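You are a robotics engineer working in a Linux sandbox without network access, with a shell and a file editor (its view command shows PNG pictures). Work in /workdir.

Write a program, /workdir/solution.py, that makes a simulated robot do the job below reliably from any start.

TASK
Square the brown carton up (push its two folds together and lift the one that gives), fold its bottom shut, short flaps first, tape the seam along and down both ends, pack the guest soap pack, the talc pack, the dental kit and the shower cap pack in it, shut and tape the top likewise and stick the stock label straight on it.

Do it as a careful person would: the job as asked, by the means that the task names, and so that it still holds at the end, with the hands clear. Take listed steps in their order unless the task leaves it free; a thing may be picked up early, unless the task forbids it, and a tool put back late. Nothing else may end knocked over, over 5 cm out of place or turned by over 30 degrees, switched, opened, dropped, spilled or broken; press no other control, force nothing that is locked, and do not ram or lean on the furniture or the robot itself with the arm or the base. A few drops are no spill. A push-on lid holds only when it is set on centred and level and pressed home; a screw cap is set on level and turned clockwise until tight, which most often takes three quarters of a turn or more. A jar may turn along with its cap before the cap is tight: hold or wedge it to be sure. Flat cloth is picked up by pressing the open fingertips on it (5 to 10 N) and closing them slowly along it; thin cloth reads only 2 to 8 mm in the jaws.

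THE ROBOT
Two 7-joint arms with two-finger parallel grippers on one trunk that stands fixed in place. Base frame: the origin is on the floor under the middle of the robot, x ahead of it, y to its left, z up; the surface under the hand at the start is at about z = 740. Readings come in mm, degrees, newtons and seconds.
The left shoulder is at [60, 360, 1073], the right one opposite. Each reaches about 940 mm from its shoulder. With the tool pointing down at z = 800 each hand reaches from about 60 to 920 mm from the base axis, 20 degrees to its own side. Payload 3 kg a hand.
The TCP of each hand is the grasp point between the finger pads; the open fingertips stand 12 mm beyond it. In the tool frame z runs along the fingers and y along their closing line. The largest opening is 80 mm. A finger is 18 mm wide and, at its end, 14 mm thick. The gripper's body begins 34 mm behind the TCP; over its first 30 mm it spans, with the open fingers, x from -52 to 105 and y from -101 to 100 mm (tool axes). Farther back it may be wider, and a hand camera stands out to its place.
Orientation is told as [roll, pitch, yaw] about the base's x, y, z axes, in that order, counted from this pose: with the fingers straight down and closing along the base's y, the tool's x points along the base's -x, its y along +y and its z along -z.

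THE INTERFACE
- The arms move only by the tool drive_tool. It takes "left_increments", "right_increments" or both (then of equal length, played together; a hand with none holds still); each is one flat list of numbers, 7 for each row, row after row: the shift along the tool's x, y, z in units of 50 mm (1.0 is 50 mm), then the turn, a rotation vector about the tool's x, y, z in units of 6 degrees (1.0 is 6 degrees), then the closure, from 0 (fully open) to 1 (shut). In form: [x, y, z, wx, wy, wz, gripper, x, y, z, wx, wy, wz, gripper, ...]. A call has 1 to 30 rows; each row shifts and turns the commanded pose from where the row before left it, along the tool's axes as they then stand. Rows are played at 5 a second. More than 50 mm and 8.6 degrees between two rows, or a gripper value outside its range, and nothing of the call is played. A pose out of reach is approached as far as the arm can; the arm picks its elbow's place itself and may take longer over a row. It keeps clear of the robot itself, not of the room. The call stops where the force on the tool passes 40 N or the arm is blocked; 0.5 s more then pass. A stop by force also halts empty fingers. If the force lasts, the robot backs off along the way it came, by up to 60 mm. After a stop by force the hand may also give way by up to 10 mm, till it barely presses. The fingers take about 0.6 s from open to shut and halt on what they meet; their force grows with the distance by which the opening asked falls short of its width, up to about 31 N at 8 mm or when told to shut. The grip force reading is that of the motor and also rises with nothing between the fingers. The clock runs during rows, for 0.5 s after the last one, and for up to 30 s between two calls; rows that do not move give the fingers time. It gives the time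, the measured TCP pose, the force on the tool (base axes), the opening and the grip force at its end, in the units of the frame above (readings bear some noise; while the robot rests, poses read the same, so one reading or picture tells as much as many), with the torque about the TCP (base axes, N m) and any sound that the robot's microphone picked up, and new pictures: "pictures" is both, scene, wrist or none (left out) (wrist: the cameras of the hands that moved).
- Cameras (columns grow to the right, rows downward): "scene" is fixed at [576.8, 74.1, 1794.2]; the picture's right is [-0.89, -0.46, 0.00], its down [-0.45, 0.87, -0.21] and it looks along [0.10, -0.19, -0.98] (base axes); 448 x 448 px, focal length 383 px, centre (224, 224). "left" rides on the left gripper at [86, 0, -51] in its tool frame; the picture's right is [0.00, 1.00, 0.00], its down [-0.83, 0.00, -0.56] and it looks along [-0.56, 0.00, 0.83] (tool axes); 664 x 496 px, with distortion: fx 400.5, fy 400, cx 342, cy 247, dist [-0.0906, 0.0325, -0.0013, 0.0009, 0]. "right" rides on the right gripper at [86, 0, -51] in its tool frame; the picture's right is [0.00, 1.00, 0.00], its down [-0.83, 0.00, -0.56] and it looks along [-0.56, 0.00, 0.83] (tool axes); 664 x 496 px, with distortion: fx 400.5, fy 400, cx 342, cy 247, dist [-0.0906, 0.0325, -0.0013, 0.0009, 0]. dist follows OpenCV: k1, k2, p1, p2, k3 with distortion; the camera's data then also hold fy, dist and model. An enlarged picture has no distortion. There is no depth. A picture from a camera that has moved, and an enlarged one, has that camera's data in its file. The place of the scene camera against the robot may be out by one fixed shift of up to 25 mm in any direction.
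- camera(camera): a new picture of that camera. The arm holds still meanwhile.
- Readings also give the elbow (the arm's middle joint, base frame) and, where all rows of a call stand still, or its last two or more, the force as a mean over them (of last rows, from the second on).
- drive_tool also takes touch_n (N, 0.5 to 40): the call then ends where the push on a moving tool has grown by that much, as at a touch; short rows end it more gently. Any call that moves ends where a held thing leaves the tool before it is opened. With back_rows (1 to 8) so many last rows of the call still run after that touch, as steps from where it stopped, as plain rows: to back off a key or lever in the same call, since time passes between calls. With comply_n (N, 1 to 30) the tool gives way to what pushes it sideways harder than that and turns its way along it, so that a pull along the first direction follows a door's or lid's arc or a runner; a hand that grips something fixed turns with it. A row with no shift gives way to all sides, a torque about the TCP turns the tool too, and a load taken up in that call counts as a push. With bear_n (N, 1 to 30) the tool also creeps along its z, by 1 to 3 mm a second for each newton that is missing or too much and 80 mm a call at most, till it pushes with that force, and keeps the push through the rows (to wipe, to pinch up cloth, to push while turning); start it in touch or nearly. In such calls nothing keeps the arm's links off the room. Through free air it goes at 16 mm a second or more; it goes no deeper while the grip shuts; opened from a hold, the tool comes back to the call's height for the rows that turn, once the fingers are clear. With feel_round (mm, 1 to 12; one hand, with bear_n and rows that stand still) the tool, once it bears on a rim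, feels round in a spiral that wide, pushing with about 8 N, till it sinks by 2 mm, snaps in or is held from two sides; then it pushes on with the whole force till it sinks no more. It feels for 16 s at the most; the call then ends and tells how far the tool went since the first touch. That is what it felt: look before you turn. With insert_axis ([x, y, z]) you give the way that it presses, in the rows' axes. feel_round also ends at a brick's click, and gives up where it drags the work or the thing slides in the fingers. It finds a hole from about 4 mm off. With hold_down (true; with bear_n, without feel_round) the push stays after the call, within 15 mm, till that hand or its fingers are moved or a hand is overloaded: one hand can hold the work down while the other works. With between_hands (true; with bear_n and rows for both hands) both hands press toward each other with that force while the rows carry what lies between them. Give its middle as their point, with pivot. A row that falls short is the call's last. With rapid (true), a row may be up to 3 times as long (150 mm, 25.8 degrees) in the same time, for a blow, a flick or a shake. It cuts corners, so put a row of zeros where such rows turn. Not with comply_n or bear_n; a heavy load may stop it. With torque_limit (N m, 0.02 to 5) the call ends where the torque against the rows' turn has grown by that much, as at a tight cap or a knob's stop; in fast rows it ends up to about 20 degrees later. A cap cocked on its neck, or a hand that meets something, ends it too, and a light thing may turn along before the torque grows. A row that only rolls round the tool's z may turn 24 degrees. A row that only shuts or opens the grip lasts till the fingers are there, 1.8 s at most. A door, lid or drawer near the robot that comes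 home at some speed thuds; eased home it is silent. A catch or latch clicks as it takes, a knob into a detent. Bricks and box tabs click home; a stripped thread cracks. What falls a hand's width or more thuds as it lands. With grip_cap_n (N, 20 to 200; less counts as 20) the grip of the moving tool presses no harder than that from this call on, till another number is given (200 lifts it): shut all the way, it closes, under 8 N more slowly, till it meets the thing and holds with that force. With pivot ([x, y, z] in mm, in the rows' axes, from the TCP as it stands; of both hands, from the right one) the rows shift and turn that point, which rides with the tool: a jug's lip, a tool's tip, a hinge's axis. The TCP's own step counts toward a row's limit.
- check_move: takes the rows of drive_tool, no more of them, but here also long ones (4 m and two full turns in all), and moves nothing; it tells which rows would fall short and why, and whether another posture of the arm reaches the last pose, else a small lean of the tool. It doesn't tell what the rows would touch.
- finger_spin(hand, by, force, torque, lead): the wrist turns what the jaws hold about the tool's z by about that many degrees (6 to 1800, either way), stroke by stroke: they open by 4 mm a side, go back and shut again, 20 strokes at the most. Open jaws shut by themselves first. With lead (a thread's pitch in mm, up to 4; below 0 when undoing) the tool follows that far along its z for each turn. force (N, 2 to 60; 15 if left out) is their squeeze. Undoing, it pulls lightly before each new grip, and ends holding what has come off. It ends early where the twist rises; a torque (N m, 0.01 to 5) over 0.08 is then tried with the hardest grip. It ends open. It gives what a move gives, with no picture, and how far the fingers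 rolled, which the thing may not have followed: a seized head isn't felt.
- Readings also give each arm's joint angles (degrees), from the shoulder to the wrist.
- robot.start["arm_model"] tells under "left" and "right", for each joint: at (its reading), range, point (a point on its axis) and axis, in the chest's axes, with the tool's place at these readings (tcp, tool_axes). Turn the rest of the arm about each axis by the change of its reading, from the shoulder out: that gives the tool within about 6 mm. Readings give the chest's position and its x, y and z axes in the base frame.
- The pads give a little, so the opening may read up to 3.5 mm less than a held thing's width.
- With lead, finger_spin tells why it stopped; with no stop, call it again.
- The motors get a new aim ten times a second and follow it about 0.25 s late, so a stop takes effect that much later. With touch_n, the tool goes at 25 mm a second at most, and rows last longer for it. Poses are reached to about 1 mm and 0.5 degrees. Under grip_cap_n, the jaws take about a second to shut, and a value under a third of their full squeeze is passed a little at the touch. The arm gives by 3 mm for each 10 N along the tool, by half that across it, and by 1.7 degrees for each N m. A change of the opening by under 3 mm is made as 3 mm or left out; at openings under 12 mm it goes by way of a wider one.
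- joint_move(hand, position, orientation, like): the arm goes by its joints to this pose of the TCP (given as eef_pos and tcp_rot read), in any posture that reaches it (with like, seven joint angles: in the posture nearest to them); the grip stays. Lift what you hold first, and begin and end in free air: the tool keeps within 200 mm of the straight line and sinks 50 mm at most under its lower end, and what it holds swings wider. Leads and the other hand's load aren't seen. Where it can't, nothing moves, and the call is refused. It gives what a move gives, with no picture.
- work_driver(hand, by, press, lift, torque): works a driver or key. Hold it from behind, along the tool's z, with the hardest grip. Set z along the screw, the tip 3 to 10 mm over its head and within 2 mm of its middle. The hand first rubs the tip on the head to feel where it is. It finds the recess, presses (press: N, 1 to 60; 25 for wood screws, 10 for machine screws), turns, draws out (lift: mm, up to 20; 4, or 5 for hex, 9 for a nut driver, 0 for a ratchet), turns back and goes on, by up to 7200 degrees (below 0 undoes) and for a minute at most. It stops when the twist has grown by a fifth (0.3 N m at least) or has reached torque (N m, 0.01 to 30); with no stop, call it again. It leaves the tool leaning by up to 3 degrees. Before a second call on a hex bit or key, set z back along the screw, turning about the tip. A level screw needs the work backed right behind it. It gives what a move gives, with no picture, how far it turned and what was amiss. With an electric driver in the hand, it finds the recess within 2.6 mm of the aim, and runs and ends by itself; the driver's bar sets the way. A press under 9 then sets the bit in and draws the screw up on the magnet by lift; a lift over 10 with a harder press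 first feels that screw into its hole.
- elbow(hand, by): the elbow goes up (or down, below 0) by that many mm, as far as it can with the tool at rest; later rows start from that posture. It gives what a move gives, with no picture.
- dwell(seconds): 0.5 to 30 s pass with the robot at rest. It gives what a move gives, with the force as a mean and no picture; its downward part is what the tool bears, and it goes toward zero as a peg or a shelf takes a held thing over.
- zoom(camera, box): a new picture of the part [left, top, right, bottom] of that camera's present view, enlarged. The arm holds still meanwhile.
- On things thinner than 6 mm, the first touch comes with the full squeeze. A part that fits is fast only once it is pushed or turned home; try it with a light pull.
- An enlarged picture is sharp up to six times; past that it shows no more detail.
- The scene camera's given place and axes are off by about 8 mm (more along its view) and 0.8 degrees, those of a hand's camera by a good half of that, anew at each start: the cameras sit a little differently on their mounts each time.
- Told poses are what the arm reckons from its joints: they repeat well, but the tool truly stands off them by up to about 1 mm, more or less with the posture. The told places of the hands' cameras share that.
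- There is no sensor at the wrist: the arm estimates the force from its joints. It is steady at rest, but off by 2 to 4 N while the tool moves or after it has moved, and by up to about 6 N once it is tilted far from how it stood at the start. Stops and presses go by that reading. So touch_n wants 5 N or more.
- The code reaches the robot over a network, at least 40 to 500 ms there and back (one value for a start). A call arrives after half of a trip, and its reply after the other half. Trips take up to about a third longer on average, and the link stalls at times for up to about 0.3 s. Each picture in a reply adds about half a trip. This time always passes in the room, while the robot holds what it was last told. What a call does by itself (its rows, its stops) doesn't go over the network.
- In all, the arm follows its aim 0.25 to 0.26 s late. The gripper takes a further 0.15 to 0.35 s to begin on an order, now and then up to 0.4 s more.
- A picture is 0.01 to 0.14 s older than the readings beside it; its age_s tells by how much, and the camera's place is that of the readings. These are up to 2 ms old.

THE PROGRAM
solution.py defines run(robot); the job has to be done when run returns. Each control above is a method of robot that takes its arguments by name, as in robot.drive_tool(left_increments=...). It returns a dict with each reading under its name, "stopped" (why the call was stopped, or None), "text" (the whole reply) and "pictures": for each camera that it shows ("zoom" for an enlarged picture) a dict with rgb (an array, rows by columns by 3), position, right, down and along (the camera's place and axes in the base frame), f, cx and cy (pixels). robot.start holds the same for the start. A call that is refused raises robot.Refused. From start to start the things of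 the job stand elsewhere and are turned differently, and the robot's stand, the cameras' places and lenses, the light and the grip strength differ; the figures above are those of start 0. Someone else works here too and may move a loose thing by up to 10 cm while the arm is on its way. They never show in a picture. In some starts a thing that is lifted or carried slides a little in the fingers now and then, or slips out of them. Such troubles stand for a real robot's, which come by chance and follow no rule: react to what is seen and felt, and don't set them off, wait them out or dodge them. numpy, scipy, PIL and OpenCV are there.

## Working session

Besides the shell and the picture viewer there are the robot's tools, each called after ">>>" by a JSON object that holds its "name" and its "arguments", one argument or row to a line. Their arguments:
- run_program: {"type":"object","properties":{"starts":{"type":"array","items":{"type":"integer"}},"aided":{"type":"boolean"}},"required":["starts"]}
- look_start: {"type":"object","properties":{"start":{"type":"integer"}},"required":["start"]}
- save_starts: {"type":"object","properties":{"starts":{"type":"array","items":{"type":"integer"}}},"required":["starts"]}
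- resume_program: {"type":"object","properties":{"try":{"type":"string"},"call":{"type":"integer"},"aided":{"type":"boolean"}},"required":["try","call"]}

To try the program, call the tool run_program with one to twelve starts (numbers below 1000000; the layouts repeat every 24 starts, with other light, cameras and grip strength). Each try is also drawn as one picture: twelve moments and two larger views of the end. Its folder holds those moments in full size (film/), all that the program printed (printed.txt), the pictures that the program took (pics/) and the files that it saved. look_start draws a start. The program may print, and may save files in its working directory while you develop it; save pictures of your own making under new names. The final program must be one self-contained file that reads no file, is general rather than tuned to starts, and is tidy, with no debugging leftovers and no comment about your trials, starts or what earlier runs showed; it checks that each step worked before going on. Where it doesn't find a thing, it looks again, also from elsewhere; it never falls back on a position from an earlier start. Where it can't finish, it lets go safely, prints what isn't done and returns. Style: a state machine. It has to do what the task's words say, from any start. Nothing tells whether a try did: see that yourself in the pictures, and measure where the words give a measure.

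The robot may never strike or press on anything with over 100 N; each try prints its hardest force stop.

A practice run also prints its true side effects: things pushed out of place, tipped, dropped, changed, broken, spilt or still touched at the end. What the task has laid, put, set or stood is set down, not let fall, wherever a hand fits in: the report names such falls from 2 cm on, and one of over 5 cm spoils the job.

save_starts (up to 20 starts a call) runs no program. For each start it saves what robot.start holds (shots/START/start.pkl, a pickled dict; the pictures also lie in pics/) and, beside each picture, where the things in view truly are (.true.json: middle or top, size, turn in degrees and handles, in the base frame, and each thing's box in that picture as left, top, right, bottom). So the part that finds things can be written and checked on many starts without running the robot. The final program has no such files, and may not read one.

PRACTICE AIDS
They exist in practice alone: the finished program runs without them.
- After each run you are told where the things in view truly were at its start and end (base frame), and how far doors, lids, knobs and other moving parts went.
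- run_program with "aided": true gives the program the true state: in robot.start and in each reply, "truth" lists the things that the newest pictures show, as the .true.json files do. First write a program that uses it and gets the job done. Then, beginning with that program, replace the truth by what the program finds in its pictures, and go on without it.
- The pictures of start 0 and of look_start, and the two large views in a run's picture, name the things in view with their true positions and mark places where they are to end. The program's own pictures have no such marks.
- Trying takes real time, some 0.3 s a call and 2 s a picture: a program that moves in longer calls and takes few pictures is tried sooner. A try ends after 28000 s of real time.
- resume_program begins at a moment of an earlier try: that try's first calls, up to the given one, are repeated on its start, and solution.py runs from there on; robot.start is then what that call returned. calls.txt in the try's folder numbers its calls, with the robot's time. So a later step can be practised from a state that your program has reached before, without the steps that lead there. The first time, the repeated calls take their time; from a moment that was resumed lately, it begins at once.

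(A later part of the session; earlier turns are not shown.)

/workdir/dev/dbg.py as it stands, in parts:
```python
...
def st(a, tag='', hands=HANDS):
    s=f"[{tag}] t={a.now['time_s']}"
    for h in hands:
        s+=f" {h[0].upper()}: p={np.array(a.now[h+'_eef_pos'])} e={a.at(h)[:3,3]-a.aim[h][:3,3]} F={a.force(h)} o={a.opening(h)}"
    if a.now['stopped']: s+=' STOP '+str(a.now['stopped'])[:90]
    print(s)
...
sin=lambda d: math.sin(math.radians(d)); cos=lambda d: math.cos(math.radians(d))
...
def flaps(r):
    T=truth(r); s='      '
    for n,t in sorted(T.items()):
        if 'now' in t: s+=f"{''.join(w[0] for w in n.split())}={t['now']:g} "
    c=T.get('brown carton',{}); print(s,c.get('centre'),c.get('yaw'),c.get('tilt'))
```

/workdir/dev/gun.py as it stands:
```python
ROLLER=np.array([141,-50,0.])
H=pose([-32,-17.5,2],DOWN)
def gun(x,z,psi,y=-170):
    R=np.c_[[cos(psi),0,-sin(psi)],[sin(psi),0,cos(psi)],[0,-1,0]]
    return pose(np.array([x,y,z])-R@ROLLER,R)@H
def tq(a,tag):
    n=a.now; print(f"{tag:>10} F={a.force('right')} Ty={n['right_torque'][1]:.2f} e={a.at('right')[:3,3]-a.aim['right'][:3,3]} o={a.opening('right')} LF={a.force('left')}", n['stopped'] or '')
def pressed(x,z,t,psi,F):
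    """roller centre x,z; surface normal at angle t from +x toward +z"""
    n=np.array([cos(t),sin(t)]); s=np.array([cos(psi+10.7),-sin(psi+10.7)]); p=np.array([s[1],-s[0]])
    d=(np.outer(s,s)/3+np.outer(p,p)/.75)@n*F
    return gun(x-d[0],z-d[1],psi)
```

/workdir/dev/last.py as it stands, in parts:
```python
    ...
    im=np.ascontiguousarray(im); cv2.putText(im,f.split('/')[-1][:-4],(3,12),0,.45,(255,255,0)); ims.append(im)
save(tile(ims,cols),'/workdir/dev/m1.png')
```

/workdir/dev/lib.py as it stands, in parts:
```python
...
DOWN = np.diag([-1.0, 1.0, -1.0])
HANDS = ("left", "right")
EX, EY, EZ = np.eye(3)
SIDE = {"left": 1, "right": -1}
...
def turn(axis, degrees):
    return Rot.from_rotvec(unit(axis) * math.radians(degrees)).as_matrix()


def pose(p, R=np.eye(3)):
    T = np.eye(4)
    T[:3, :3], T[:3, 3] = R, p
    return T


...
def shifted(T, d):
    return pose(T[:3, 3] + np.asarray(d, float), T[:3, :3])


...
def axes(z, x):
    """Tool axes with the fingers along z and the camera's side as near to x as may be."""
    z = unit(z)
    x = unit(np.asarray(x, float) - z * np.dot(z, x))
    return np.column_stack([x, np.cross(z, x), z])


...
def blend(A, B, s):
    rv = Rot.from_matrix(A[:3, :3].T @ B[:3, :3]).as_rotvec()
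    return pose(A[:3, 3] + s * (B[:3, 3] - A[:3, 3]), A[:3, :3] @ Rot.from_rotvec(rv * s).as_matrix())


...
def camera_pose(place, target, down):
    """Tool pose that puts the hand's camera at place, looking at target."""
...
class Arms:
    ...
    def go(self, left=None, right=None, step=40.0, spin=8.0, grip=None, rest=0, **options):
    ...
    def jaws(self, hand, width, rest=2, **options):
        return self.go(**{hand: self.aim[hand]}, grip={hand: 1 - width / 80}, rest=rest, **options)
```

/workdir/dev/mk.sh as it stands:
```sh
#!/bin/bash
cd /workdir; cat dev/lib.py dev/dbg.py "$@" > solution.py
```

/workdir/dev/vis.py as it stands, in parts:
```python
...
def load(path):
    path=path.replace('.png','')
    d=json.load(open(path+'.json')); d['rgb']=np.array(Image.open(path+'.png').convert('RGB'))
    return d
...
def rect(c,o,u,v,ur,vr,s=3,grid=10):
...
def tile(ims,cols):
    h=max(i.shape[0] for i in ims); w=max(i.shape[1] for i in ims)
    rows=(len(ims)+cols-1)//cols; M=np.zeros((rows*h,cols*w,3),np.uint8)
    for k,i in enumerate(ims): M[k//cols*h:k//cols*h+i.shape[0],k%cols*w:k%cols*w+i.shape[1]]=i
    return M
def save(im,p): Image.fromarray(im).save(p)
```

>>> {"name": "resume_program", "arguments": {
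  "try": "030_start6",
  "call": 128,
  "aided": true
}}

```text
start 6: the program ran to its end; ended at 362 s after 23 calls; force stops 0; side effects: none; picture: runs/031_start6/film.png
truly, at the start (base frame, mm): brown carton middle [594.0, -94.0, 742.0], turned -78.0 degrees; guest soap pack middle [638.0, 109.0, 756.0], turned 29.0 degrees; brown carton inside top [551.0, -104.0, 818.0], turned -78.0 degrees; talc pack middle [518.0, 127.0, 757.0], turned -121.0 degrees; dental kit middle [556.0, 240.0, 754.0], turned -16.0 degrees; shower cap pack middle [693.0, 293.0, 754.0], turned 89.0 degrees; stock label middle [818.0, 93.0, 815.0], turned -61.0 degrees; brown carton back bottom flap middle [538.0, -259.0, 751.0], turned to 0.0 degrees (shut 90.0, open 0.0); brown carton back wall middle [625.0, -241.0, 751.0], turned to 178.0 degrees (shut 90.0, open 0.0); brown carton front bottom flap middle [508.0, -113.0, 742.0], turned to 0.0 degrees (shut 90.0, open 0.0); brown carton left bottom flap middle [504.0, -78.0, 748.0], turned to 0.0 degrees (shut 90.0, open 0.0); brown carton left wall middle [587.0, -60.0, 748.0], turned to 2.0 degrees (shut 90.0, open 0.0); brown carton back top flap middle [712.0, -223.0, 751.0], turned to 0.0 degrees (shut 90.0, open 0.0); brown carton front top flap middle [681.0, -76.0, 742.0], turned to 0.0 degrees (shut 90.0, open 0.0); brown carton left top flap middle [670.0, -43.0, 748.0], turned to 0.0 degrees (shut 90.0, open 0.0); blue tape gun middle [701.0, -497.0, 769.0], turned 4.0 degrees
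truly, at the end (base frame, mm): brown carton middle [601.0, -94.0, 792.0], turned 0.0 degrees; brown carton inside top [600.0, -171.0, 748.0], turned 0.0 degrees; talc pack middle [512.0, 132.0, 757.0], turned -113.0 degrees; dental kit middle [556.0, 240.0, 754.0], turned -16.0 degrees; shower cap pack middle [693.0, 293.0, 754.0], turned 89.0 degrees; stock label middle [818.0, 93.0, 815.0], turned -61.0 degrees; brown carton back top flap middle [604.0, -247.0, 881.0], turned to 0.5 degrees (shut 90.0, open 0.0); brown carton front top flap middle [601.0, -95.0, 881.0], turned to 0.7 degrees (shut 90.0, open 0.0); brown carton back wall middle [604.0, -248.0, 792.0], turned to 91.6 degrees (shut 90.0, open 0.0); brown carton left top flap middle [490.0, -170.0, 877.0], turned to 0.0 degrees (shut 90.0, open 0.0); brown carton right top flap middle [714.0, -172.0, 877.0], turned to -0.0 degrees (shut 90.0, open 0.0); brown carton back bottom flap middle [604.0, -210.0, 742.0], turned to 90.3 degrees (shut 90.0, open 0.0); brown carton front bottom flap middle [600.0, -132.0, 742.0], turned to 90.6 degrees (shut 90.0, open 0.0); brown carton left wall middle [490.0, -170.0, 792.0], turned to 88.4 degrees (shut 90.0, open 0.0); brown carton right wall middle [714.0, -172.0, 792.0], turned to 88.4 degrees (shut 90.0, open 0.0); brown carton left bottom flap middle [528.0, -169.0, 751.0], turned to 98.6 degrees (shut 90.0, open 0.0)
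truly, parts that move: brown carton back bottom flap turns from 90 (shut) to 0 (open) degrees: 0 at the start, 0 to 90.7 on the way, 90.3 at the end; brown carton back wall turns from 90 (shut) to 0 (open) degrees: 178 at the start, 91.6 to 178 on the way, 91.6 at the end; brown carton front bottom flap turns from 90 (shut) to 0 (open) degrees: 0 at the start, 0 to 90.7 on the way, 90.6 at the end; brown carton left bottom flap turns from 90 (shut) to 0 (open) degrees: 0 at the start, 0 to 100.3 on the way, 98.6 at the end; brown carton left wall turns from 90 (shut) to 0 (open) degrees: 2 at the start, 2 to 88.4 on the way, 88.4 at the end; brown carton back top flap turns from 90 (shut) to 0 (open) degrees: 0 at the start, 0 to 0.5 on the way, 0.5 at the end; brown carton front top flap turns from 90 (shut) to 0 (open) degrees: 0 at the start, 0 to 0.9 on the way, 0.7 at the end; brown carton left top flap turns from 90 (shut) to 0 (open) degrees: 0 at the start, 0 to 0 on the way, 0 at the end
8  4.9 -7.8] F=[ 0.3  6.4 -2. ] o=60.5 R: p=[ 600.2 -260.3  948.8] e=[ 1.2 -3.3 -0.2] F=[-2.8 -7.5 -1.1] o=60.0
      bbf=90.4 bw=91.6 fbf=90.7 ftf=0.7 lbf=100.3 rbf=99.7 rtf=-0 rw=88.4  [603.0, -92.0, 956.0] -180.0 90
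[roll 60] t=345.2 L: p=[599.4 -78.4 941.9] e=[ 0.4  4.6 -7.1] F=[-3.1  6.7  1.7] o=61.0 R: p=[ 601.4 -260.9  948.3] e=[ 2.4 -3.9 -0.7] F=[ 0.4 -8.4 -3.3] o=60.8
[roll 120] t=348.7 L: p=[601.2 -77.4 942. ] e=[ 2.2  5.6 -7. ] F=[-1.1  8.2  1.9] o=60.8 R: p=[ 599.8 -260.7  948.3] e=[ 0.8 -3.7 -0.7] F=[-2.3 -8.6 -3.5] o=60.5
[roll 180] t=352.2 L: p=[599.5 -77.9 940.9] e=[ 0.5  5.1 -8.1] F=[-1.7  8.8 -0.7] o=60.8 R: p=[ 601.2 -261.4  948.7] e=[ 2.2 -4.4 -0.3] F=[-0.1 -9.1 -2.2] o=60.0
     TEXT the right wrist leant on something, up to 18 N
[low] t=354.9 L: p=[600.  -76.3 813.1] e=[0. 0. 0.] F=[-2.4  6.9 -2. ] o=60.5 R: p=[ 601.4 -260.6  820.4] e=[0. 0. 0.] F=[ 0.9 -8.4 -2. ] o=60.0 STOP stopped in row 11 (left hand): the arm was blocked (hand on something outside); the comman
      bbf=90.3 btf=0.5 bw=91.6 fbf=90.7 ftf=0.7 lbf=98.8 lw=88.4 rbf=96.1 rw=88.4  [599.0, -91.0, 794.0] -1.0 90
     TEXT the right wrist leant on something, up to 34 N / hardest press of base, trunk or arm so far: 34 N
[z -52] t=356.4 L: p=[601.2 -78.9 813.1] e=[0. 0. 0.] F=[-2.2 -0.2  0.5] o=60.5 R: p=[ 603.3 -261.9  817.7] e=[0. 0. 0.] F=[-2.5  0.   0.3] o=60.0 STOP stopped in row 4 (left hand): the arm was blocked (hand on something outside); the command
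     TEXT the right wrist leant on something, up to 42 N / hardest press of base, trunk or arm so far: 42 N
[z -56] t=357.6 L: p=[602.7 -79.5 813. ] e=[0. 0. 0.] F=[-2.1  0.   0.3] o=60.5 R: p=[ 604.6 -261.9  817.2] e=[0. 0. 0.] F=[-2.7 -0.1 -0.2] o=60.0 STOP stopped in row 3 (right hand): the arm was blocked (hand on something outside); the comman
     TEXT the right wrist leant on something, up to 45 N / hardest press of base, trunk or arm so far: 45 N
[z -59] t=359.1 L: p=[603.6 -79.  813.7] e=[0. 0. 0.] F=[-1.7 -0.3  1. ] o=60.5 R: p=[ 606.5 -262.2  816. ] e=[0. 0. 0.] F=[-2.1  0.  -1.2] o=60.0 STOP stopped in row 3 (left hand): the arm was blocked (hand on something outside); the command
     TEXT the right wrist leant on something, up to 46 N / hardest press of base, trunk or arm so far: 45 N
     TEXT the right wrist leant on something, up to 15 N / hardest press of base, trunk or arm so far: 45 N
      bbf=90.3 btf=0.5 bw=91.6 fbf=90.6 ftf=0.7 lbf=98.6 ltf=0 lw=88.4 rtf=-0 rw=88.4  [601.0, -94.0, 792.0] 0.0 90
```

```bash
cd /workdir; cut -c1-260 runs/031_start6/printed.txt | head -24; cat dev/kin.py
```

```text
[down] t=320.4 L: p=[ 620.5   88.5 1021.7] e=[ 0.5  0.7 -7.1] F=[-0.4 -1.5 -1. ] o=79.5 R: p=[ 669.6 -516.4  772. ] e=[-0.7  0.3  1. ] F=[-0.9 -0.1 -0.9] o=22.0
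      bbf=90.5 fbf=90.7 ftf=0.9 lbf=100.3 rbf=99.7 rtf=-0 rw=88.4  [601.0, -93.0, 866.0] -179.0 90
     things: [('blue tape gun', [703.0, -497.0, 769.0], [307.0, 125.0, 58.0])]
[side] t=327.9 L: p=[ 600.   -17.4 1001.9] e=[ 1.   0.6 -7.1] F=[ 0.  -0.6  0.8] o=60.5 R: p=[ 599.9 -321.4 1010. ] e=[0.9 0.6 1. ] F=[-1.  -0.2 -0.8] o=60.0
[side] t=331.0 L: p=[599.9 -16.9 952.1] e=[ 0.9  1.1 -6.9] F=[-0.3 -0.6  0.7] o=60.5 R: p=[ 599.9 -321.1  960.3] e=[0.9 0.9 1.3] F=[-1.2  0.3 -0.4] o=60.0
[near] t=333.3 L: p=[599.2 -46.1 851.9] e=[ 0.2  1.9 -7.1] F=[ 0.  -1.8  1.3] o=60.5 R: p=[ 599.4 -291.1  859.9] e=[0.4 0.9 0.9] F=[-2.1 -0.5 -0.9] o=60.0
[w 84] t=335.4 L: p=[599.5 -72.4 852.1] e=[ 0.5  1.6 -6.9] F=[-0.4 -0.3 -0.7] o=60.5 R: p=[ 600.  -265.4  860.1] e=[1.  0.6 1.1] F=[-1.4 -0.   0.5] o=60.0
[w 80] t=336.7 L: p=[598.6 -76.  852.1] e=[-0.4  2.  -6.9] F=[ 0.1  0.1 -0.6] o=60.5 R: p=[ 599.4 -261.3  859.7] e=[0.4 0.7 0.7] F=[-1.4 -1.1 -0.5] o=60.0
[w 77] t=338.0 L: p=[600.1 -77.4 852.2] e=[ 1.1  3.6 -6.8] F=[0.1 3.2 0.3] o=60.5 R: p=[ 599.9 -259.8  859.7] e=[ 0.9 -0.8  0.7] F=[-2.3 -4.7  0.7] o=60.0
[w 75] t=339.3 L: p=[600.4 -77.8 852.2] e=[ 1.4  5.2 -6.8] F=[-0.4  7.8  1.1] o=60.5 R: p=[ 599.7 -260.   859.7] e=[ 0.7 -3.   0.7] F=[-1.6 -8.8  1.3] o=60.0
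[up] t=341.6 L: p=[600.8 -78.1 941.2] e=[ 1.8  4.9 -7.8] F=[ 0.3  6.4 -2. ] o=60.5 R: p=[ 600.2 -260.3  948.8] e=[ 1.2 -3.3 -0.2] F=[-2.8 -7.5 -1.1] o=60.0
      bbf=90.4 bw=91.6 fbf=90.7 ftf=0.7 lbf=100.3 rbf=99.7 rtf=-0 rw=88.4  [603.0, -92.0, 956.0] -180.0 90
[roll 60] t=345.2 L: p=[599.4 -78.4 941.9] e=[ 0.4  4.6 -7.1] F=[-3.1  6.7  1.7] o=61.0 R: p=[ 601.4 -260.9  948.3] e=[ 2.4 -3.9 -0.7] F=[ 0.4 -8.4 -3.3] o=60.8
[roll 120] t=348.7 L: p=[601.2 -77.4 942. ] e=[ 2.2  5.6 -7. ] F=[-1.1  8.2  1.9] o=60.8 R: p=[ 599.8 -260.7  948.3] e=[ 0.8 -3.7 -0.7] F=[-2.3 -8.6 -3.5] o=60.5
[roll 180] t=352.2 L: p=[599.5 -77.9 940.9] e=[ 0.5  5.1 -8.1] F=[-1.7  8.8 -0.7] o=60.8 R: p=[ 601.2 -261.4  948.7] e=[ 2.2 -4.4 -0.3] F=[-0.1 -9.1 -2.2] o=60.0
     TEXT the right wrist leant on something, up to 18 N
[low] t=354.9 L: p=[600.  -76.3 813.1] e=[0. 0. 0.] F=[-2.4  6.9 -2. ] o=60.5 R: p=[ 601.4 -260.6  820.4] e=[0. 0. 0.] F=[ 0.9 -8.4 -2. ] o=60.0 STOP stopped in row 11 (left hand): the arm was blocked (hand on something outside); the comman
      bbf=90.3 btf=0.5 bw=91.6 fbf=90.7 ftf=0.7 lbf=98.8 lw=88.4 rbf=96.1 rw=88.4  [599.0, -91.0, 794.0] -1.0 90
     TEXT the right wrist leant on something, up to 34 N / hardest press of base, trunk or arm so far: 34 N
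[z -52] t=356.4 L: p=[601.2 -78.9 813.1] e=[0. 0. 0.] F=[-2.2 -0.2  0.5] o=60.5 R: p=[ 603.3 -261.9  817.7] e=[0. 0. 0.] F=[-2.5  0.   0.3] o=60.0 STOP stopped in row 4 (left hand): the arm was blocked (hand on something outside); the command
     TEXT the right wrist leant on something, up to 42 N / hardest press of base, trunk or arm so far: 42 N
[z -56] t=357.6 L: p=[602.7 -79.5 813. ] e=[0. 0. 0.] F=[-2.1  0.   0.3] o=60.5 R: p=[ 604.6 -261.9  817.2] e=[0. 0. 0.] F=[-2.7 -0.1 -0.2] o=60.0 STOP stopped in row 3 (right hand): the arm was blocked (hand on something outside); the comman
     TEXT the right wrist leant on something, up to 45 N / hardest press of base, trunk or arm so far: 45 N
[z -59] t=359.1 L: p=[603.6 -79.  813.7] e=[0. 0. 0.] F=[-1.7 -0.3  1. ] o=60.5 R: p=[ 606.5 -262.2  816. ] e=[0. 0. 0.] F=[-2.1  0.  -1.2] o=60.0 STOP stopped in row 3 (left hand): the arm was blocked (hand on something outside); the command
import pickle, numpy as np, sys
sys.path.insert(0,'/workdir/dev')
from lib import *
_d=pickle.load(open('/workdir/shots/0/start.pkl','rb'))
CH=np.array(_d['chest position'])
class Arm:
    def __init__(s,h):
        m=_d['arm_model'][h]; s.at=np.array(m['at']); s.rng=np.array(m['range']); s.pt=np.array(m['point'])+CH; s.ax=np.array([unit(a) for a in m['axis']])
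        U,_,V=np.linalg.svd(np.array(m['tool_axes']).T); s.T0=pose(np.array(m['tcp'])+CH,U@V)
    def fk(s,q):
        T=np.eye(4); P=[];A=[]
        for i in range(7):
            P.append(apply(T,s.pt[i])); A.append(T[:3,:3]@s.ax[i])
            R=turn(s.ax[i],q[i]-s.at[i]); T=T@pose(s.pt[i]-R@s.pt[i],R)
        return T@s.T0,np.array(P),np.array(A)
    def ik(s,G,q,n=60,null=0.05):
        q=np.array(q,float); mid=s.rng.mean(1); half=(s.rng[:,1]-s.rng[:,0])/2
        for it in range(n):
            T,P,A=s.fk(q)
            e=np.r_[(G[:3,3]-T[:3,3])/300,Rot.from_matrix(G[:3,:3]@T[:3,:3].T).as_rotvec()]
            J=np.r_[np.cross(A,T[:3,3]-P).T/300,A.T]
            Ji=J.T@np.linalg.inv(J@J.T+1e-3*np.eye(6))
            if np.linalg.norm(e)>.3: e*=.3/np.linalg.norm(e)
            g=-((q-mid)/half)**3
            dq=Ji@e+(null if it<n-15 else 0)*(np.eye(7)-np.linalg.pinv(J)@J)@g
            q=np.clip(q+np.degrees(dq),s.rng[:,0],s.rng[:,1]); q[3]=max(q[3],28)
        T,P,A=s.fk(q)
        return q,gap(T,G),P
    def follow(s,path,q=None,show=True):
        q=s.at if q is None else q; T=s.fk(q)[0]; out=[]
        for G in path:
            d,a=gap(T,G); n=int(max(d/60,a/15))+1
            for i in range(n): q,e,P=s.ik(blend(T,G,(i+1)/n),q,n=22 if i<n-1 else 40)
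            T=G; out.append((q,e,P))
            if show: print(np.round(q).astype(int),'err %.0f %.0f'%e,'elbow',P[3].round(),'wrist',P[5].round())
        return out
ARM={h:Arm(h) for h in HANDS}
if __name__=='__main__':
    np.set_printoptions(suppress=True,linewidth=200)
    for h,sg in (('left',1),('right',-1)):
        for x in (450,550,650,750):
            print(h,x)
            ARM[h].follow([pose([x,sg*110,820],axes([0,-sg,0],[-np.sin(r),0,np.cos(r)])) for r in np.radians([90,45,0,-45,-90,0,90,135,180])])
```

View /workdir/runs/031_start6/film.png

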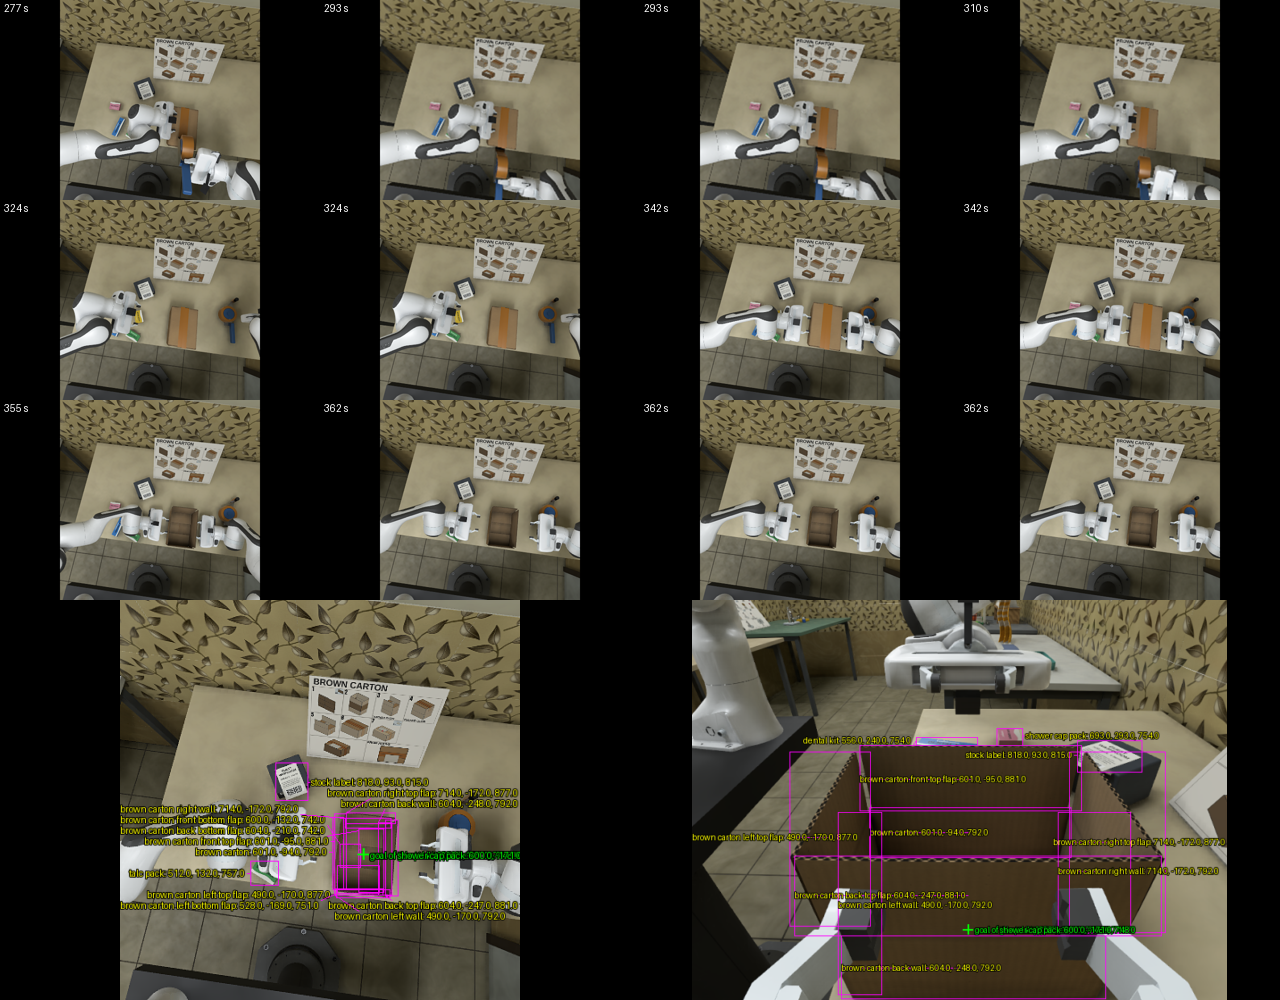

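```bash
cd /workdir; cat dev/lay.py; python3 dev/lay.py; cat dev/e8.py dev/e9.py
```

```text
import json,glob,numpy as np
def things(s):
    seen={}
    for f in sorted(glob.glob(f'/workdir/shots/{s}/pics/*.true.json')):
        d=json.load(open(f))
        for t in (d if isinstance(d,list) else d.get('things',d)): seen[t['name']]=t
    return seen
if __name__=='__main__':
    for s in range(24):
        T=things(s); o=f'{s:2d}'
        for n in ['brown carton','blue tape gun','label feeder','stock label','guest soap pack','talc pack','dental kit','shower cap pack']:
            t=T.get(n); o+=' | '+('%4d %4d %4d'%(*t['centre'][:2],t['yaw']) if t else ' '*14)
        print(o)
 0 |  736 -215  -87 |                |  865  139  -56 |  843  124  -56 |  600   36 -112 |  702  232   49 |  717  -20 -122 |  586  151   29
 1 |  696 -190  -93 |                |  771   50  -90 |  745   50  -90 |  490   92   52 |  725  215   79 |  612  -33 -179 |  544  216 -146
 2 |  545 -319  -92 |                |  801  -62  -74 |  776  -69  -74 |  515  -61   32 |  500  142  104 |  645 -127   42 |  588   38   99
 3 |  648 -176  -56 |                |  882  103  -93 |  856  104  -93 |  745  182 -166 |  808  293 -146 |  602   67  -31 |  612  180   70
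 4 |  510 -219  -82 |  590 -583    3 |                |  719  -51 -127 |  460  -29   89 |  662   80   75 |  489   94 -167 |  530  218  -41
 5 |  690 -199  -75 |                |  862   45  -67 |  839   35  -67 |  602  -15  -75 |  665  276  142 |  676   85   -8 |  560  112  180
 6 |  594  -94  -78 |  701 -497    4 |                |  818   93  -61 |  638  109   29 |  518  127 -121 |  556  240  -16 |  693  293   89
 7 |  720 -225  -90 |                |  871    0  -90 |  845    0  -90 |  597   54  110 |  730  175  174 |  731  -37   31 |  564  163  -40
 8 |  720 -225  -90 |                |                |  845    0  -90 |  591   10   14 |  849  150 -114 |  690   10  -93 |  732  177   44
 9 |  658 -192  -72 |                |                |  877   26  -94 |  776  188   74 |  631  105 -171 |  675    0  168 |  671  190  153
10 |  661 -234  -55 |                |  890   -9  -92 |  864   -8  -92 |  592  -32  -85 |  775  177 -136 |  729   -5 -152 |  671  158   59
11 |  670 -225  -90 |                |  821    0  -90 |  795    0  -90 |  571  -33  -84 |  740  181  -57 |  597  138   81 |  510  119    9
12 |  649 -259  -53 |                |                |  838  -17  -82 |  628  -17   15 |  771  229 -144 |  752   30   83 |  597   79   -2
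13 |  710 -209  -76 |                |  794   40  -95 |  768   42  -95 |  509  207  -33 |  645  209 -112 |  650   11 -108 |  761  169  -52
14 |  617 -159 -109 |                |  824   46  -65 |  801   35  -65 |  512  101 -105 |  754  230   79 |  659   90   25 |  613  194   -9
15 |  620 -314  -94 |                |  841    7 -114 |  818   18 -114 |  531 -100  155 |  699   97  -67 |  698 -131   23 |  603  108  -85
16 |  479 -172 -107 |                |  674   55  -84 |  648   53  -84 |  416   75   44 |  543  147  -74 |  680 -105  -58 |  638  232   30
17 |  720 -225  -90 |                |                |  845    0  -90 |  572  -44  -19 |  729  181  -66 |  731   20  164 |  583  140 -135
18 |  724 -234 -102 |                |                |  903  -31  -93 |  649  -10 -104 |  741  210   88 |  776   35  141 |  620  119 -102
19 |  545 -194  -71 |                |  780   32  -81 |  754   28  -81 |  622   -1   99 |  735  225  133 |  596  188  -63 |  482  180  100
20 |  690 -149 -117 |  646 -539    8 |  754   91 -108 |  729   99 -108 |  507   98 -127 |  501  -32 -139 |  759  226  -10 |  574  252   63
21 |  648 -271  -92 |                |  895  -57 -109 |  871  -49 -109 |  769  -43  -90 |  607   -4 -115 |  686  -65  -86 |  582  106   54
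22 |  670  -75  -90 |  684 -486   10 |                |  795  150  -90 |  564  201 -179 |  767  280 -146 |  708  109   79 |  610  302   86
23 |  720 -125  -90 |                |  871  100  -90 |  845  100  -90 |  731  327  -89 |  596  298 -110 |  747  103  120 |  646  192  102
def run(robot):
    a=Arms(robot)
    c=truth(robot.start)['brown carton']
    C0=pose([*c['centre'][:2],740.],turn(EZ,c['yaw']))
    C=pose([570,-150,740.],turn(EZ,-90))
    H=lambda z: pose([60,0,z],axes(-EZ,-EY))
    a.go(right=C0@H(120),grip={'right':0})
    a.go(right=C0@H(28)); a.go(right=C0@H(17),step=4,rest=2); st(a,'press')
    a.go(right=C@H(17),step=10,spin=2,rest=2); st(a,'dragged')
    a.go(right=C@H(120),pictures='scene'); wall(a.now)
    c=truth(a.now)['brown carton']
    u=turn(EZ,c['yaw'])@EX; v=np.cross(EZ,u); O=np.array([*c['centre'][:2],740.])
    P=lambda uu,vv,z: O+uu*u+vv*v+z*EZ
    def tipL(uu,z,t=0):
        R=axes(-EZ*cos(t)+u*sin(t),-u)
        low=9*abs(R[2,0])
        p=P(uu,0,z+2*low)-R@np.array([-9,0,12.5]); return pose(p,R)
    def tipR(uu,z,t=0):
        R=axes(-EZ*cos(t)-u*sin(t),u)
        return pose(P(uu,0,z)-R@np.array([-9,0,12.5]),R)
    a.go(left=shifted(tipL(-116,1,0),[0,0,120]),right=shifted(tipR(270,1),[0,0,120]),grip={'left':.45,'right':.45})
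    a.go(left=tipL(-116,1.5,0),right=tipR(270,1.5),step=25,rest=2); st(a,'down')
    a.go(left=tipL(-110+12,1.5),right=tipR(260-13,1.5),step=4,rest=4); st(a,'squeeze')
    def both(th):
        k=np.interp(th,[0,8,25,90],[1,1,.25,.1])
        return tipL(-110+12*k,1.5,np.interp(th,[15,45],[0,27])),tipR(110+150*cos(th)-13*k+3*sin(th),1.5+150*sin(th)-np.interp(th,[0,30,90],[0,0,20]))
    last=0
    for th in [8,25,45,60,78]:
        L,R=zip(*[both(t) for t in np.linspace(last,th,8)[1:]]); last=th
        a.go(left=list(L),right=list(R),rest=2); st(a,th)
    wall(robot.camera(camera='scene'))
    a.go(left=shifted(a.aim['left'],-u*15),step=5,rest=2,pictures='scene'); st(a,'left off'); wall(a.now)
    top=lambda th,d: pose(P(-70+150*cos(th),0,5+2+150*sin(th)+12.5-d),axes(-EZ,-u))
    a.go(left=[shifted(a.aim['left'],[0,0,190]),top(78,-25)],grip={'left':.2})
    a.go(left=top(78,3),step=5,rest=2,pictures='scene'); st(a,'on top'); wall(a.now)
def run(robot):
    a=Arms(robot)
    u=turn(EZ,-88)@EX; v=np.cross(EZ,u); O=np.array([570,-146,740.])
    P=lambda uu,vv,z: O+uu*u+vv*v+z*EZ
    R=axes(-EZ,u)
    def hook(th,d):
        return pose(P(110+150*cos(th)+4+9,0,6+150*sin(th)-34-d),R)
    st(a,'start')
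    for d in [-14,-10,-6,-3,0,3,6]:
        a.go(right=hook(80,d),step=5,rest=2); st(a,d)
    wall(robot.camera(camera='scene'))
    L0=a.aim['left']
    for th in [90,100,110,120,135,150]:
        a.go(right=[hook(t,6) for t in np.linspace(th-10,th,5)[1:]],left=shifted(L0,-u*max(0,-12+75/math.tan(math.radians(180-th))+25)+EZ*max(0,th-110)*2),step=10,rest=2,pictures='scene'); st(a,th); wall(a.now)
    for th in [135,120,105,90]:
        a.go(right=[hook(t,0) for t in np.linspace(th+15,th,5)[1:]],step=10,rest=2,pictures='scene'); st(a,th); wall(a.now)
    a.go(right=shifted(a.aim['right'],u*30+EZ*80),step=10,rest=2,pictures='scene'); wall(a.now)
    robot.dwell(seconds=20); wall(robot.camera(camera='scene'))
```

```bash
cd /workdir; cat > dev/ortho.py <<'E'
import sys; sys.path.insert(0,'/workdir/dev')
from vis import *
ims=[]
for s in map(int,sys.argv[1:]):
    c=load(f'/workdir/shots/{s}/pics/000_scene')
    im=rect(c,[0,0,740],[0,-1,0],[1,0,0],(-550,1000),(250,1150),s=1,grid=50)
    im=cv2.resize(im,None,fx=.42,fy=.42,interpolation=cv2.INTER_AREA)
    cv2.putText(im,str(s),(20,30),0,.8,(255,0,0),2); ims.append(im)
save(tile(ims,3),'/workdir/dev/m1.png')
E
ls shots/0/pics; python3 dev/ortho.py 0 1 2 3 4 10 15 16 18 20 21 22
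```

```text
000_left.json
000_left.png
000_left.true.json
000_right.json
000_right.png
000_right.true.json
000_scene.json
000_scene.png
000_scene.true.json
```

View /workdir/dev/m1.png

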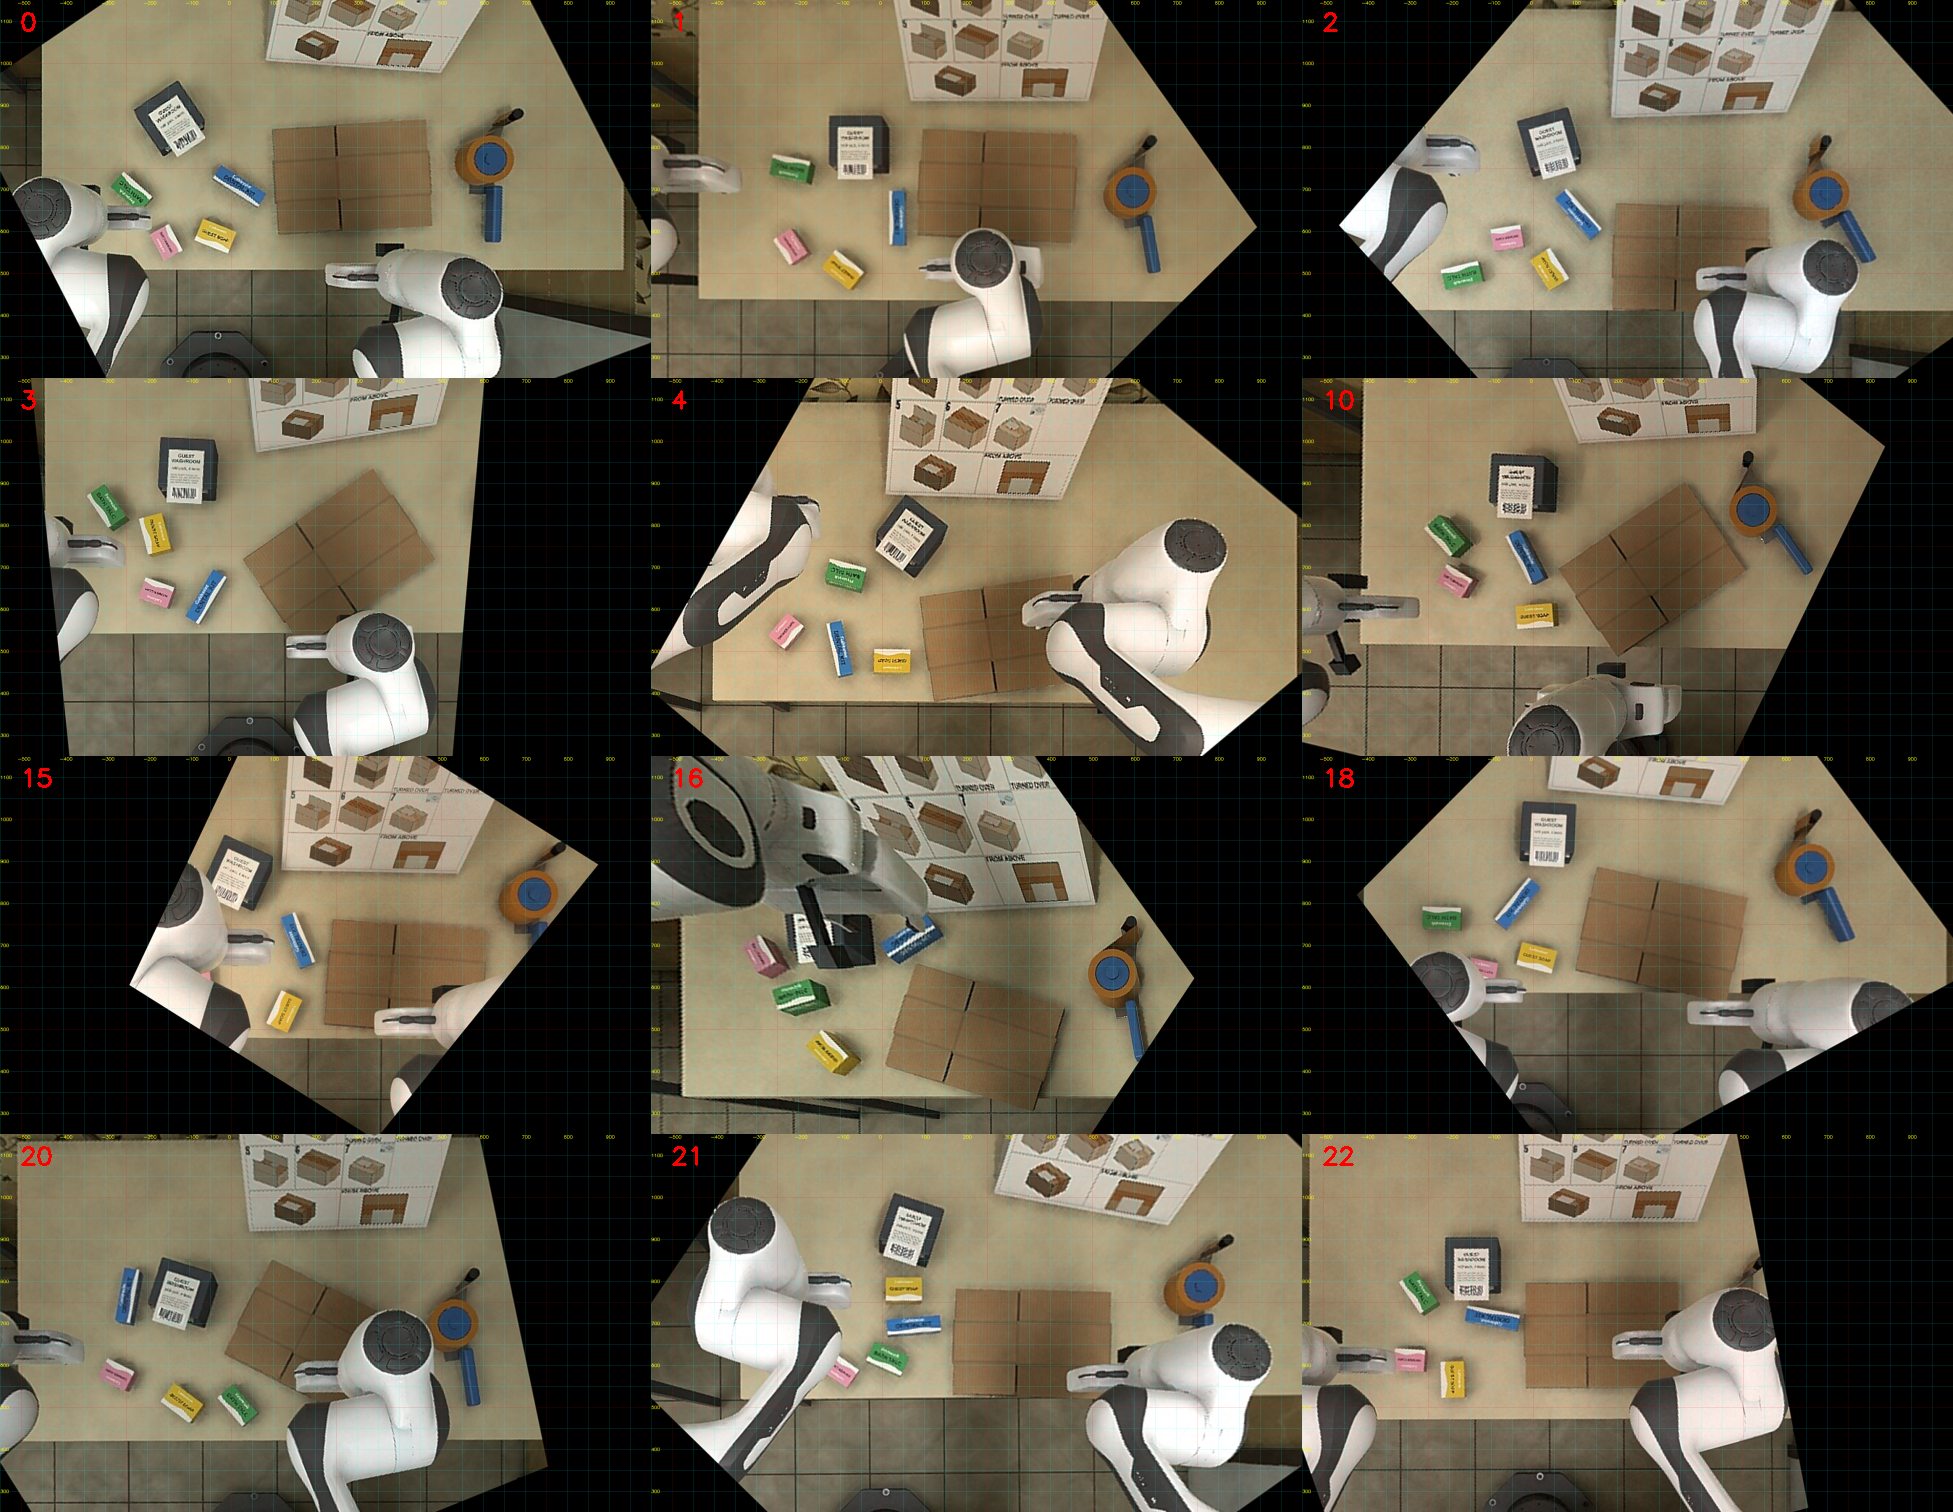

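```bash
cd /workdir; cat > dev/e23.py <<'E'
def splay(a,C,half,hinge,to):
    def hand(h,ang,rho,off):
        n=EY*SIDE[h]; t=18
        R=axes(-n*sin(t)-EZ*cos(t),n)
        p=np.array([*C,hinge])+half*n+rho*(n*sin(ang)+EZ*cos(ang))+off*(-n*cos(ang)+EZ*sin(ang))
        return pose(p-R@[0,0,5],R)
    g={h:.3 for h in HANDS}
    a.go(**{h:hand(h,0,150,0) for h in HANDS},grip=g)
    a.go(**{h:[hand(h,0,100,22),hand(h,0,62,22)] for h in HANDS},step=20); st(a,'in')
    last=0
    for t in to:
        a.go(**{h:[hand(h,s,60,11) for s in np.linspace(last,t,6)[1:]] for h in HANDS},step=12,rest=2,pictures='scene'); st(a,t); flaps(a.now); last=t
    a.go(**{h:[hand(h,s,62,16) for s in np.linspace(last,15,6)[1:]]+[hand(h,15,150,16)] for h in HANDS},step=20)
    a.go(**{h:shifted(a.aim[h],[0,SIDE[h]*150,30]) for h in HANDS},pictures='scene'); flaps(a.now)
def run(robot):
    a=Arms(robot)
    a.go(**{h:shifted(a.aim[h],[0,0,120]) for h in HANDS})
    splay(a,(602,-171),77,842.5,(40,75))
    C=pose([602,-171,740]); C2=pose([580,-150,740],turn(EZ,90))
    H=pose([-112,0,175-12],axes(-EZ,EY))
    a.go(left=pose([560,200,1050],DOWN),right=shifted(C@H,[0,0,70]),grip={'right':.5})
    a.go(right=C@H,step=20); a.jaws('right',0); st(a,'pinched')
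    a.go(right=[blend(C,C2,s)@H for s in np.linspace(0,1,13)[1:]],rest=2); st(a,'turned')
    a.jaws('right',40); a.go(right=shifted(a.aim['right'],[0,0,90]),pictures='scene'); flaps(a.now)
    splay(a,(580,-150),112,839,(40,75))
    a.go(right=pose([500,-500,1050],DOWN),left=pose([450,150,1000],axes(-EZ,EX)))
    a.go(right=camera_pose([450,-260,1090],[450,150,1090],[0,0,-1]),pictures='both')
    for t in a.now['truth']: print(t['name'],t['centre'],t.get('yaw'),t.get('now'))
E
dev/mk.sh dev/gun.py dev/e23.py
```

```text
(no output)
```

>>> {"name": "resume_program", "arguments": {
  "try": "031_start6",
  "call": 151,
  "aided": true
}}

```text
start 6: the program crashed; ended at 417 s after 21 calls; force stops 0; side effects: none; picture: runs/032_start6/film.png
truly, at the start (base frame, mm): brown carton middle [594.0, -94.0, 742.0], turned -78.0 degrees; guest soap pack middle [638.0, 109.0, 756.0], turned 29.0 degrees; brown carton inside top [551.0, -104.0, 818.0], turned -78.0 degrees; talc pack middle [518.0, 127.0, 757.0], turned -121.0 degrees; dental kit middle [556.0, 240.0, 754.0], turned -16.0 degrees; shower cap pack middle [693.0, 293.0, 754.0], turned 89.0 degrees; stock label middle [818.0, 93.0, 815.0], turned -61.0 degrees; brown carton back bottom flap middle [538.0, -259.0, 751.0], turned to 0.0 degrees (shut 90.0, open 0.0); brown carton back wall middle [625.0, -241.0, 751.0], turned to 178.0 degrees (shut 90.0, open 0.0); brown carton front bottom flap middle [508.0, -113.0, 742.0], turned to 0.0 degrees (shut 90.0, open 0.0); brown carton left bottom flap middle [504.0, -78.0, 748.0], turned to 0.0 degrees (shut 90.0, open 0.0); brown carton left wall middle [587.0, -60.0, 748.0], turned to 2.0 degrees (shut 90.0, open 0.0); brown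 carton back top flap middle [712.0, -223.0, 751.0], turned to 0.0 degrees (shut 90.0, open 0.0); brown carton front top flap middle [681.0, -76.0, 742.0], turned to 0.0 degrees (shut 90.0, open 0.0); brown carton left top flap middle [670.0, -43.0, 748.0], turned to 0.0 degrees (shut 90.0, open 0.0); blue tape gun middle [701.0, -497.0, 769.0], turned 4.0 degrees
truly, at the end (base frame, mm): brown carton middle [504.0, -150.0, 792.0], turned 88.0 degrees; guest soap pack middle [646.0, 119.0, 756.0], turned 22.0 degrees; brown carton inside top [581.0, -152.0, 748.0], turned 88.0 degrees; talc pack middle [512.0, 132.0, 757.0], turned -113.0 degrees; dental kit middle [556.0, 240.0, 754.0], turned -16.0 degrees; shower cap pack middle [693.0, 293.0, 754.0], turned 89.0 degrees; stock label middle [818.0, 93.0, 815.0], turned -61.0 degrees; brown carton front top flap middle [481.0, -149.0, 874.0], turned to -36.7 degrees (shut 90.0, open 0.0); brown carton left top flap middle [577.0, -285.0, 869.0], turned to -37.8 degrees (shut 90.0, open 0.0); brown carton right top flap middle [585.0, -15.0, 869.0], turned to -37.4 degrees (shut 90.0, open 0.0); brown carton back top flap middle [681.0, -152.0, 873.0], turned to -37.4 degrees (shut 90.0, open 0.0); brown carton left wall middle [577.0, -262.0, 792.0], turned to 88.4 degrees (shut 90.0, open 0.0); brown carton front bottom flap middle [542.0, -151.0, 742.0], turned to 90.6 degrees (shut 90.0, open 0.0); brown carton left bottom flap middle [577.0, -224.0, 751.0], turned to 97.4 degrees (shut 90.0, open 0.0); brown carton back wall middle [658.0, -151.0, 792.0], turned to 91.6 degrees (shut 90.0, open 0.0); brown carton right bottom flap middle [584.0, -76.0, 750.0], turned to 95.8 degrees (shut 90.0, open 0.0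)
truly, parts that move: brown carton back bottom flap turns from 90 (shut) to 0 (open) degrees: 0 at the start, 0 to 90.5 on the way, 90.2 at the end; brown carton back wall turns from 90 (shut) to 0 (open) degrees: 178 at the start, 91.6 to 178 on the way, 91.6 at the end; brown carton front bottom flap turns from 90 (shut) to 0 (open) degrees: 0 at the start, 0 to 90.7 on the way, 90.6 at the end; brown carton left bottom flap turns from 90 (shut) to 0 (open) degrees: 0 at the start, 0 to 100.3 on the way, 97.4 at the end; brown carton left wall turns from 90 (shut) to 0 (open) degrees: 2 at the start, 2 to 88.4 on the way, 88.4 at the end; brown carton back top flap turns from 90 (shut) to 0 (open) degrees: 0 at the start, -75.3 to 0.5 on the way, -37.4 at the end; brown carton front top flap turns from 90 (shut) to 0 (open) degrees: 0 at the start, -74.5 to 0.7 on the way, -36.7 at the end; brown carton left top flap turns from 90 (shut) to 0 (open) degrees: 0 at the start, -75.8 to 0.2 on the way, -37.8 at the end
 of base, trunk or arm so far: 45 N
[pinched] t=388.4 L: p=[ 561.9  200.3 1050.5] e=[1.9 0.3 0.5] F=[-0.7 -1.4 -0.4] o=56.5 R: p=[ 490.4 -171.6  903.7] e=[ 0.4 -0.6  0.7] F=[-1.4 -0.1  2. ] o=3.2
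     TEXT hardest press of base, trunk or arm so far: 45 N
[turned] t=392.0 L: p=[ 561.9  200.5 1050.6] e=[1.9 0.5 0.6] F=[-0.8 -1.4 -0.2] o=56.5 R: p=[ 580.6 -263.   903.7] e=[ 0.6 -1.   0.7] F=[-2.  -0.7  5. ] o=3.2
     TEXT hardest press of base, trunk or arm so far: 45 N
     TEXT hardest press of base, trunk or arm so far: 45 N
      bbf=90.2 btf=-37.5 bw=91.6 fbf=90.6 ftf=-36.8 lbf=97.8 ltf=0 lw=88.4 rtf=-0  [505.0, -151.0, 792.0] 88.0 90
     TEXT hardest press of base, trunk or arm so far: 45 N
     TEXT hardest press of base, trunk or arm so far: 45 N
[in] t=400.0 L: p=[580.4 -58.5 906. ] e=[ 0.4 -0.   0.2] F=[-0.2 -1.1  0. ] o=56.5 R: p=[ 579.8 -242.2  905.9] e=[-0.2 -0.7  0.1] F=[-0.9 -0.9  2.4] o=56.2
     TEXT hardest press of base, trunk or arm so far: 45 N
[40] t=402.3 L: p=[580.1  -7.3 898.4] e=[ 0.1 -1.   1.6] F=[-1.  -5.3  1.8] o=56.5 R: p=[ 579.9 -293.8  898.4] e=[-0.1 -0.1  1.6] F=[-1.3  4.   3.5] o=56.2
      bbf=90.2 btf=-37.4 bw=91.6 fbf=90.6 ftf=-36.7 lbf=97.6 ltf=-40.9 lw=88.4 rbf=95.9 rtf=-40.1  [504.0, -150.0, 792.0] 88.0 90
     TEXT hardest press of base, trunk or arm so far: 45 N
[75] t=404.5 L: p=[580.1  18.2 871.6] e=[ 0.1 -0.5  1.7] F=[ 0.4 -4.3  2.5] o=56.5 R: p=[ 580.  -318.5  871. ] e=[0.  0.2 1.1] F=[-0.2  2.9  5. ] o=56.0
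      bbf=90.2 btf=-37.4 bw=91.6 fbf=90.6 ftf=-36.7 lbf=97.5 ltf=-75.8 lw=88.4 rbf=95.9 rtf=-75.2  [504.0, -150.0, 792.0] 88.0 90
     TEXT hardest press of base, trunk or arm so far: 45 N
     TEXT hardest press of base, trunk or arm so far: 45 N
      btf=-37.4 bw=91.6 ftf=-36.7 lbf=97.4 ltf=-37.8 lw=88.4 rbf=95.8 rtf=-37.4  [504.0, -150.0, 792.0] 88.0 90
     TEXT hardest press of base, trunk or arm so far: 45 N
     TEXT hardest press of base, trunk or arm so far: 45 N
brown carton [504.0, -150.0, 792.0] 88.0 None
guest soap pack [646.0, 119.0, 756.0] 22.0 None
Traceback (most recent call last):
  File "solution.py", line 235, in run
    for t in a.now['truth']: print(t['name'],t['centre'],t.get('yaw'),t.get('now'))
                                             ~^^^^^^^^^^
KeyError: 'centre'
```

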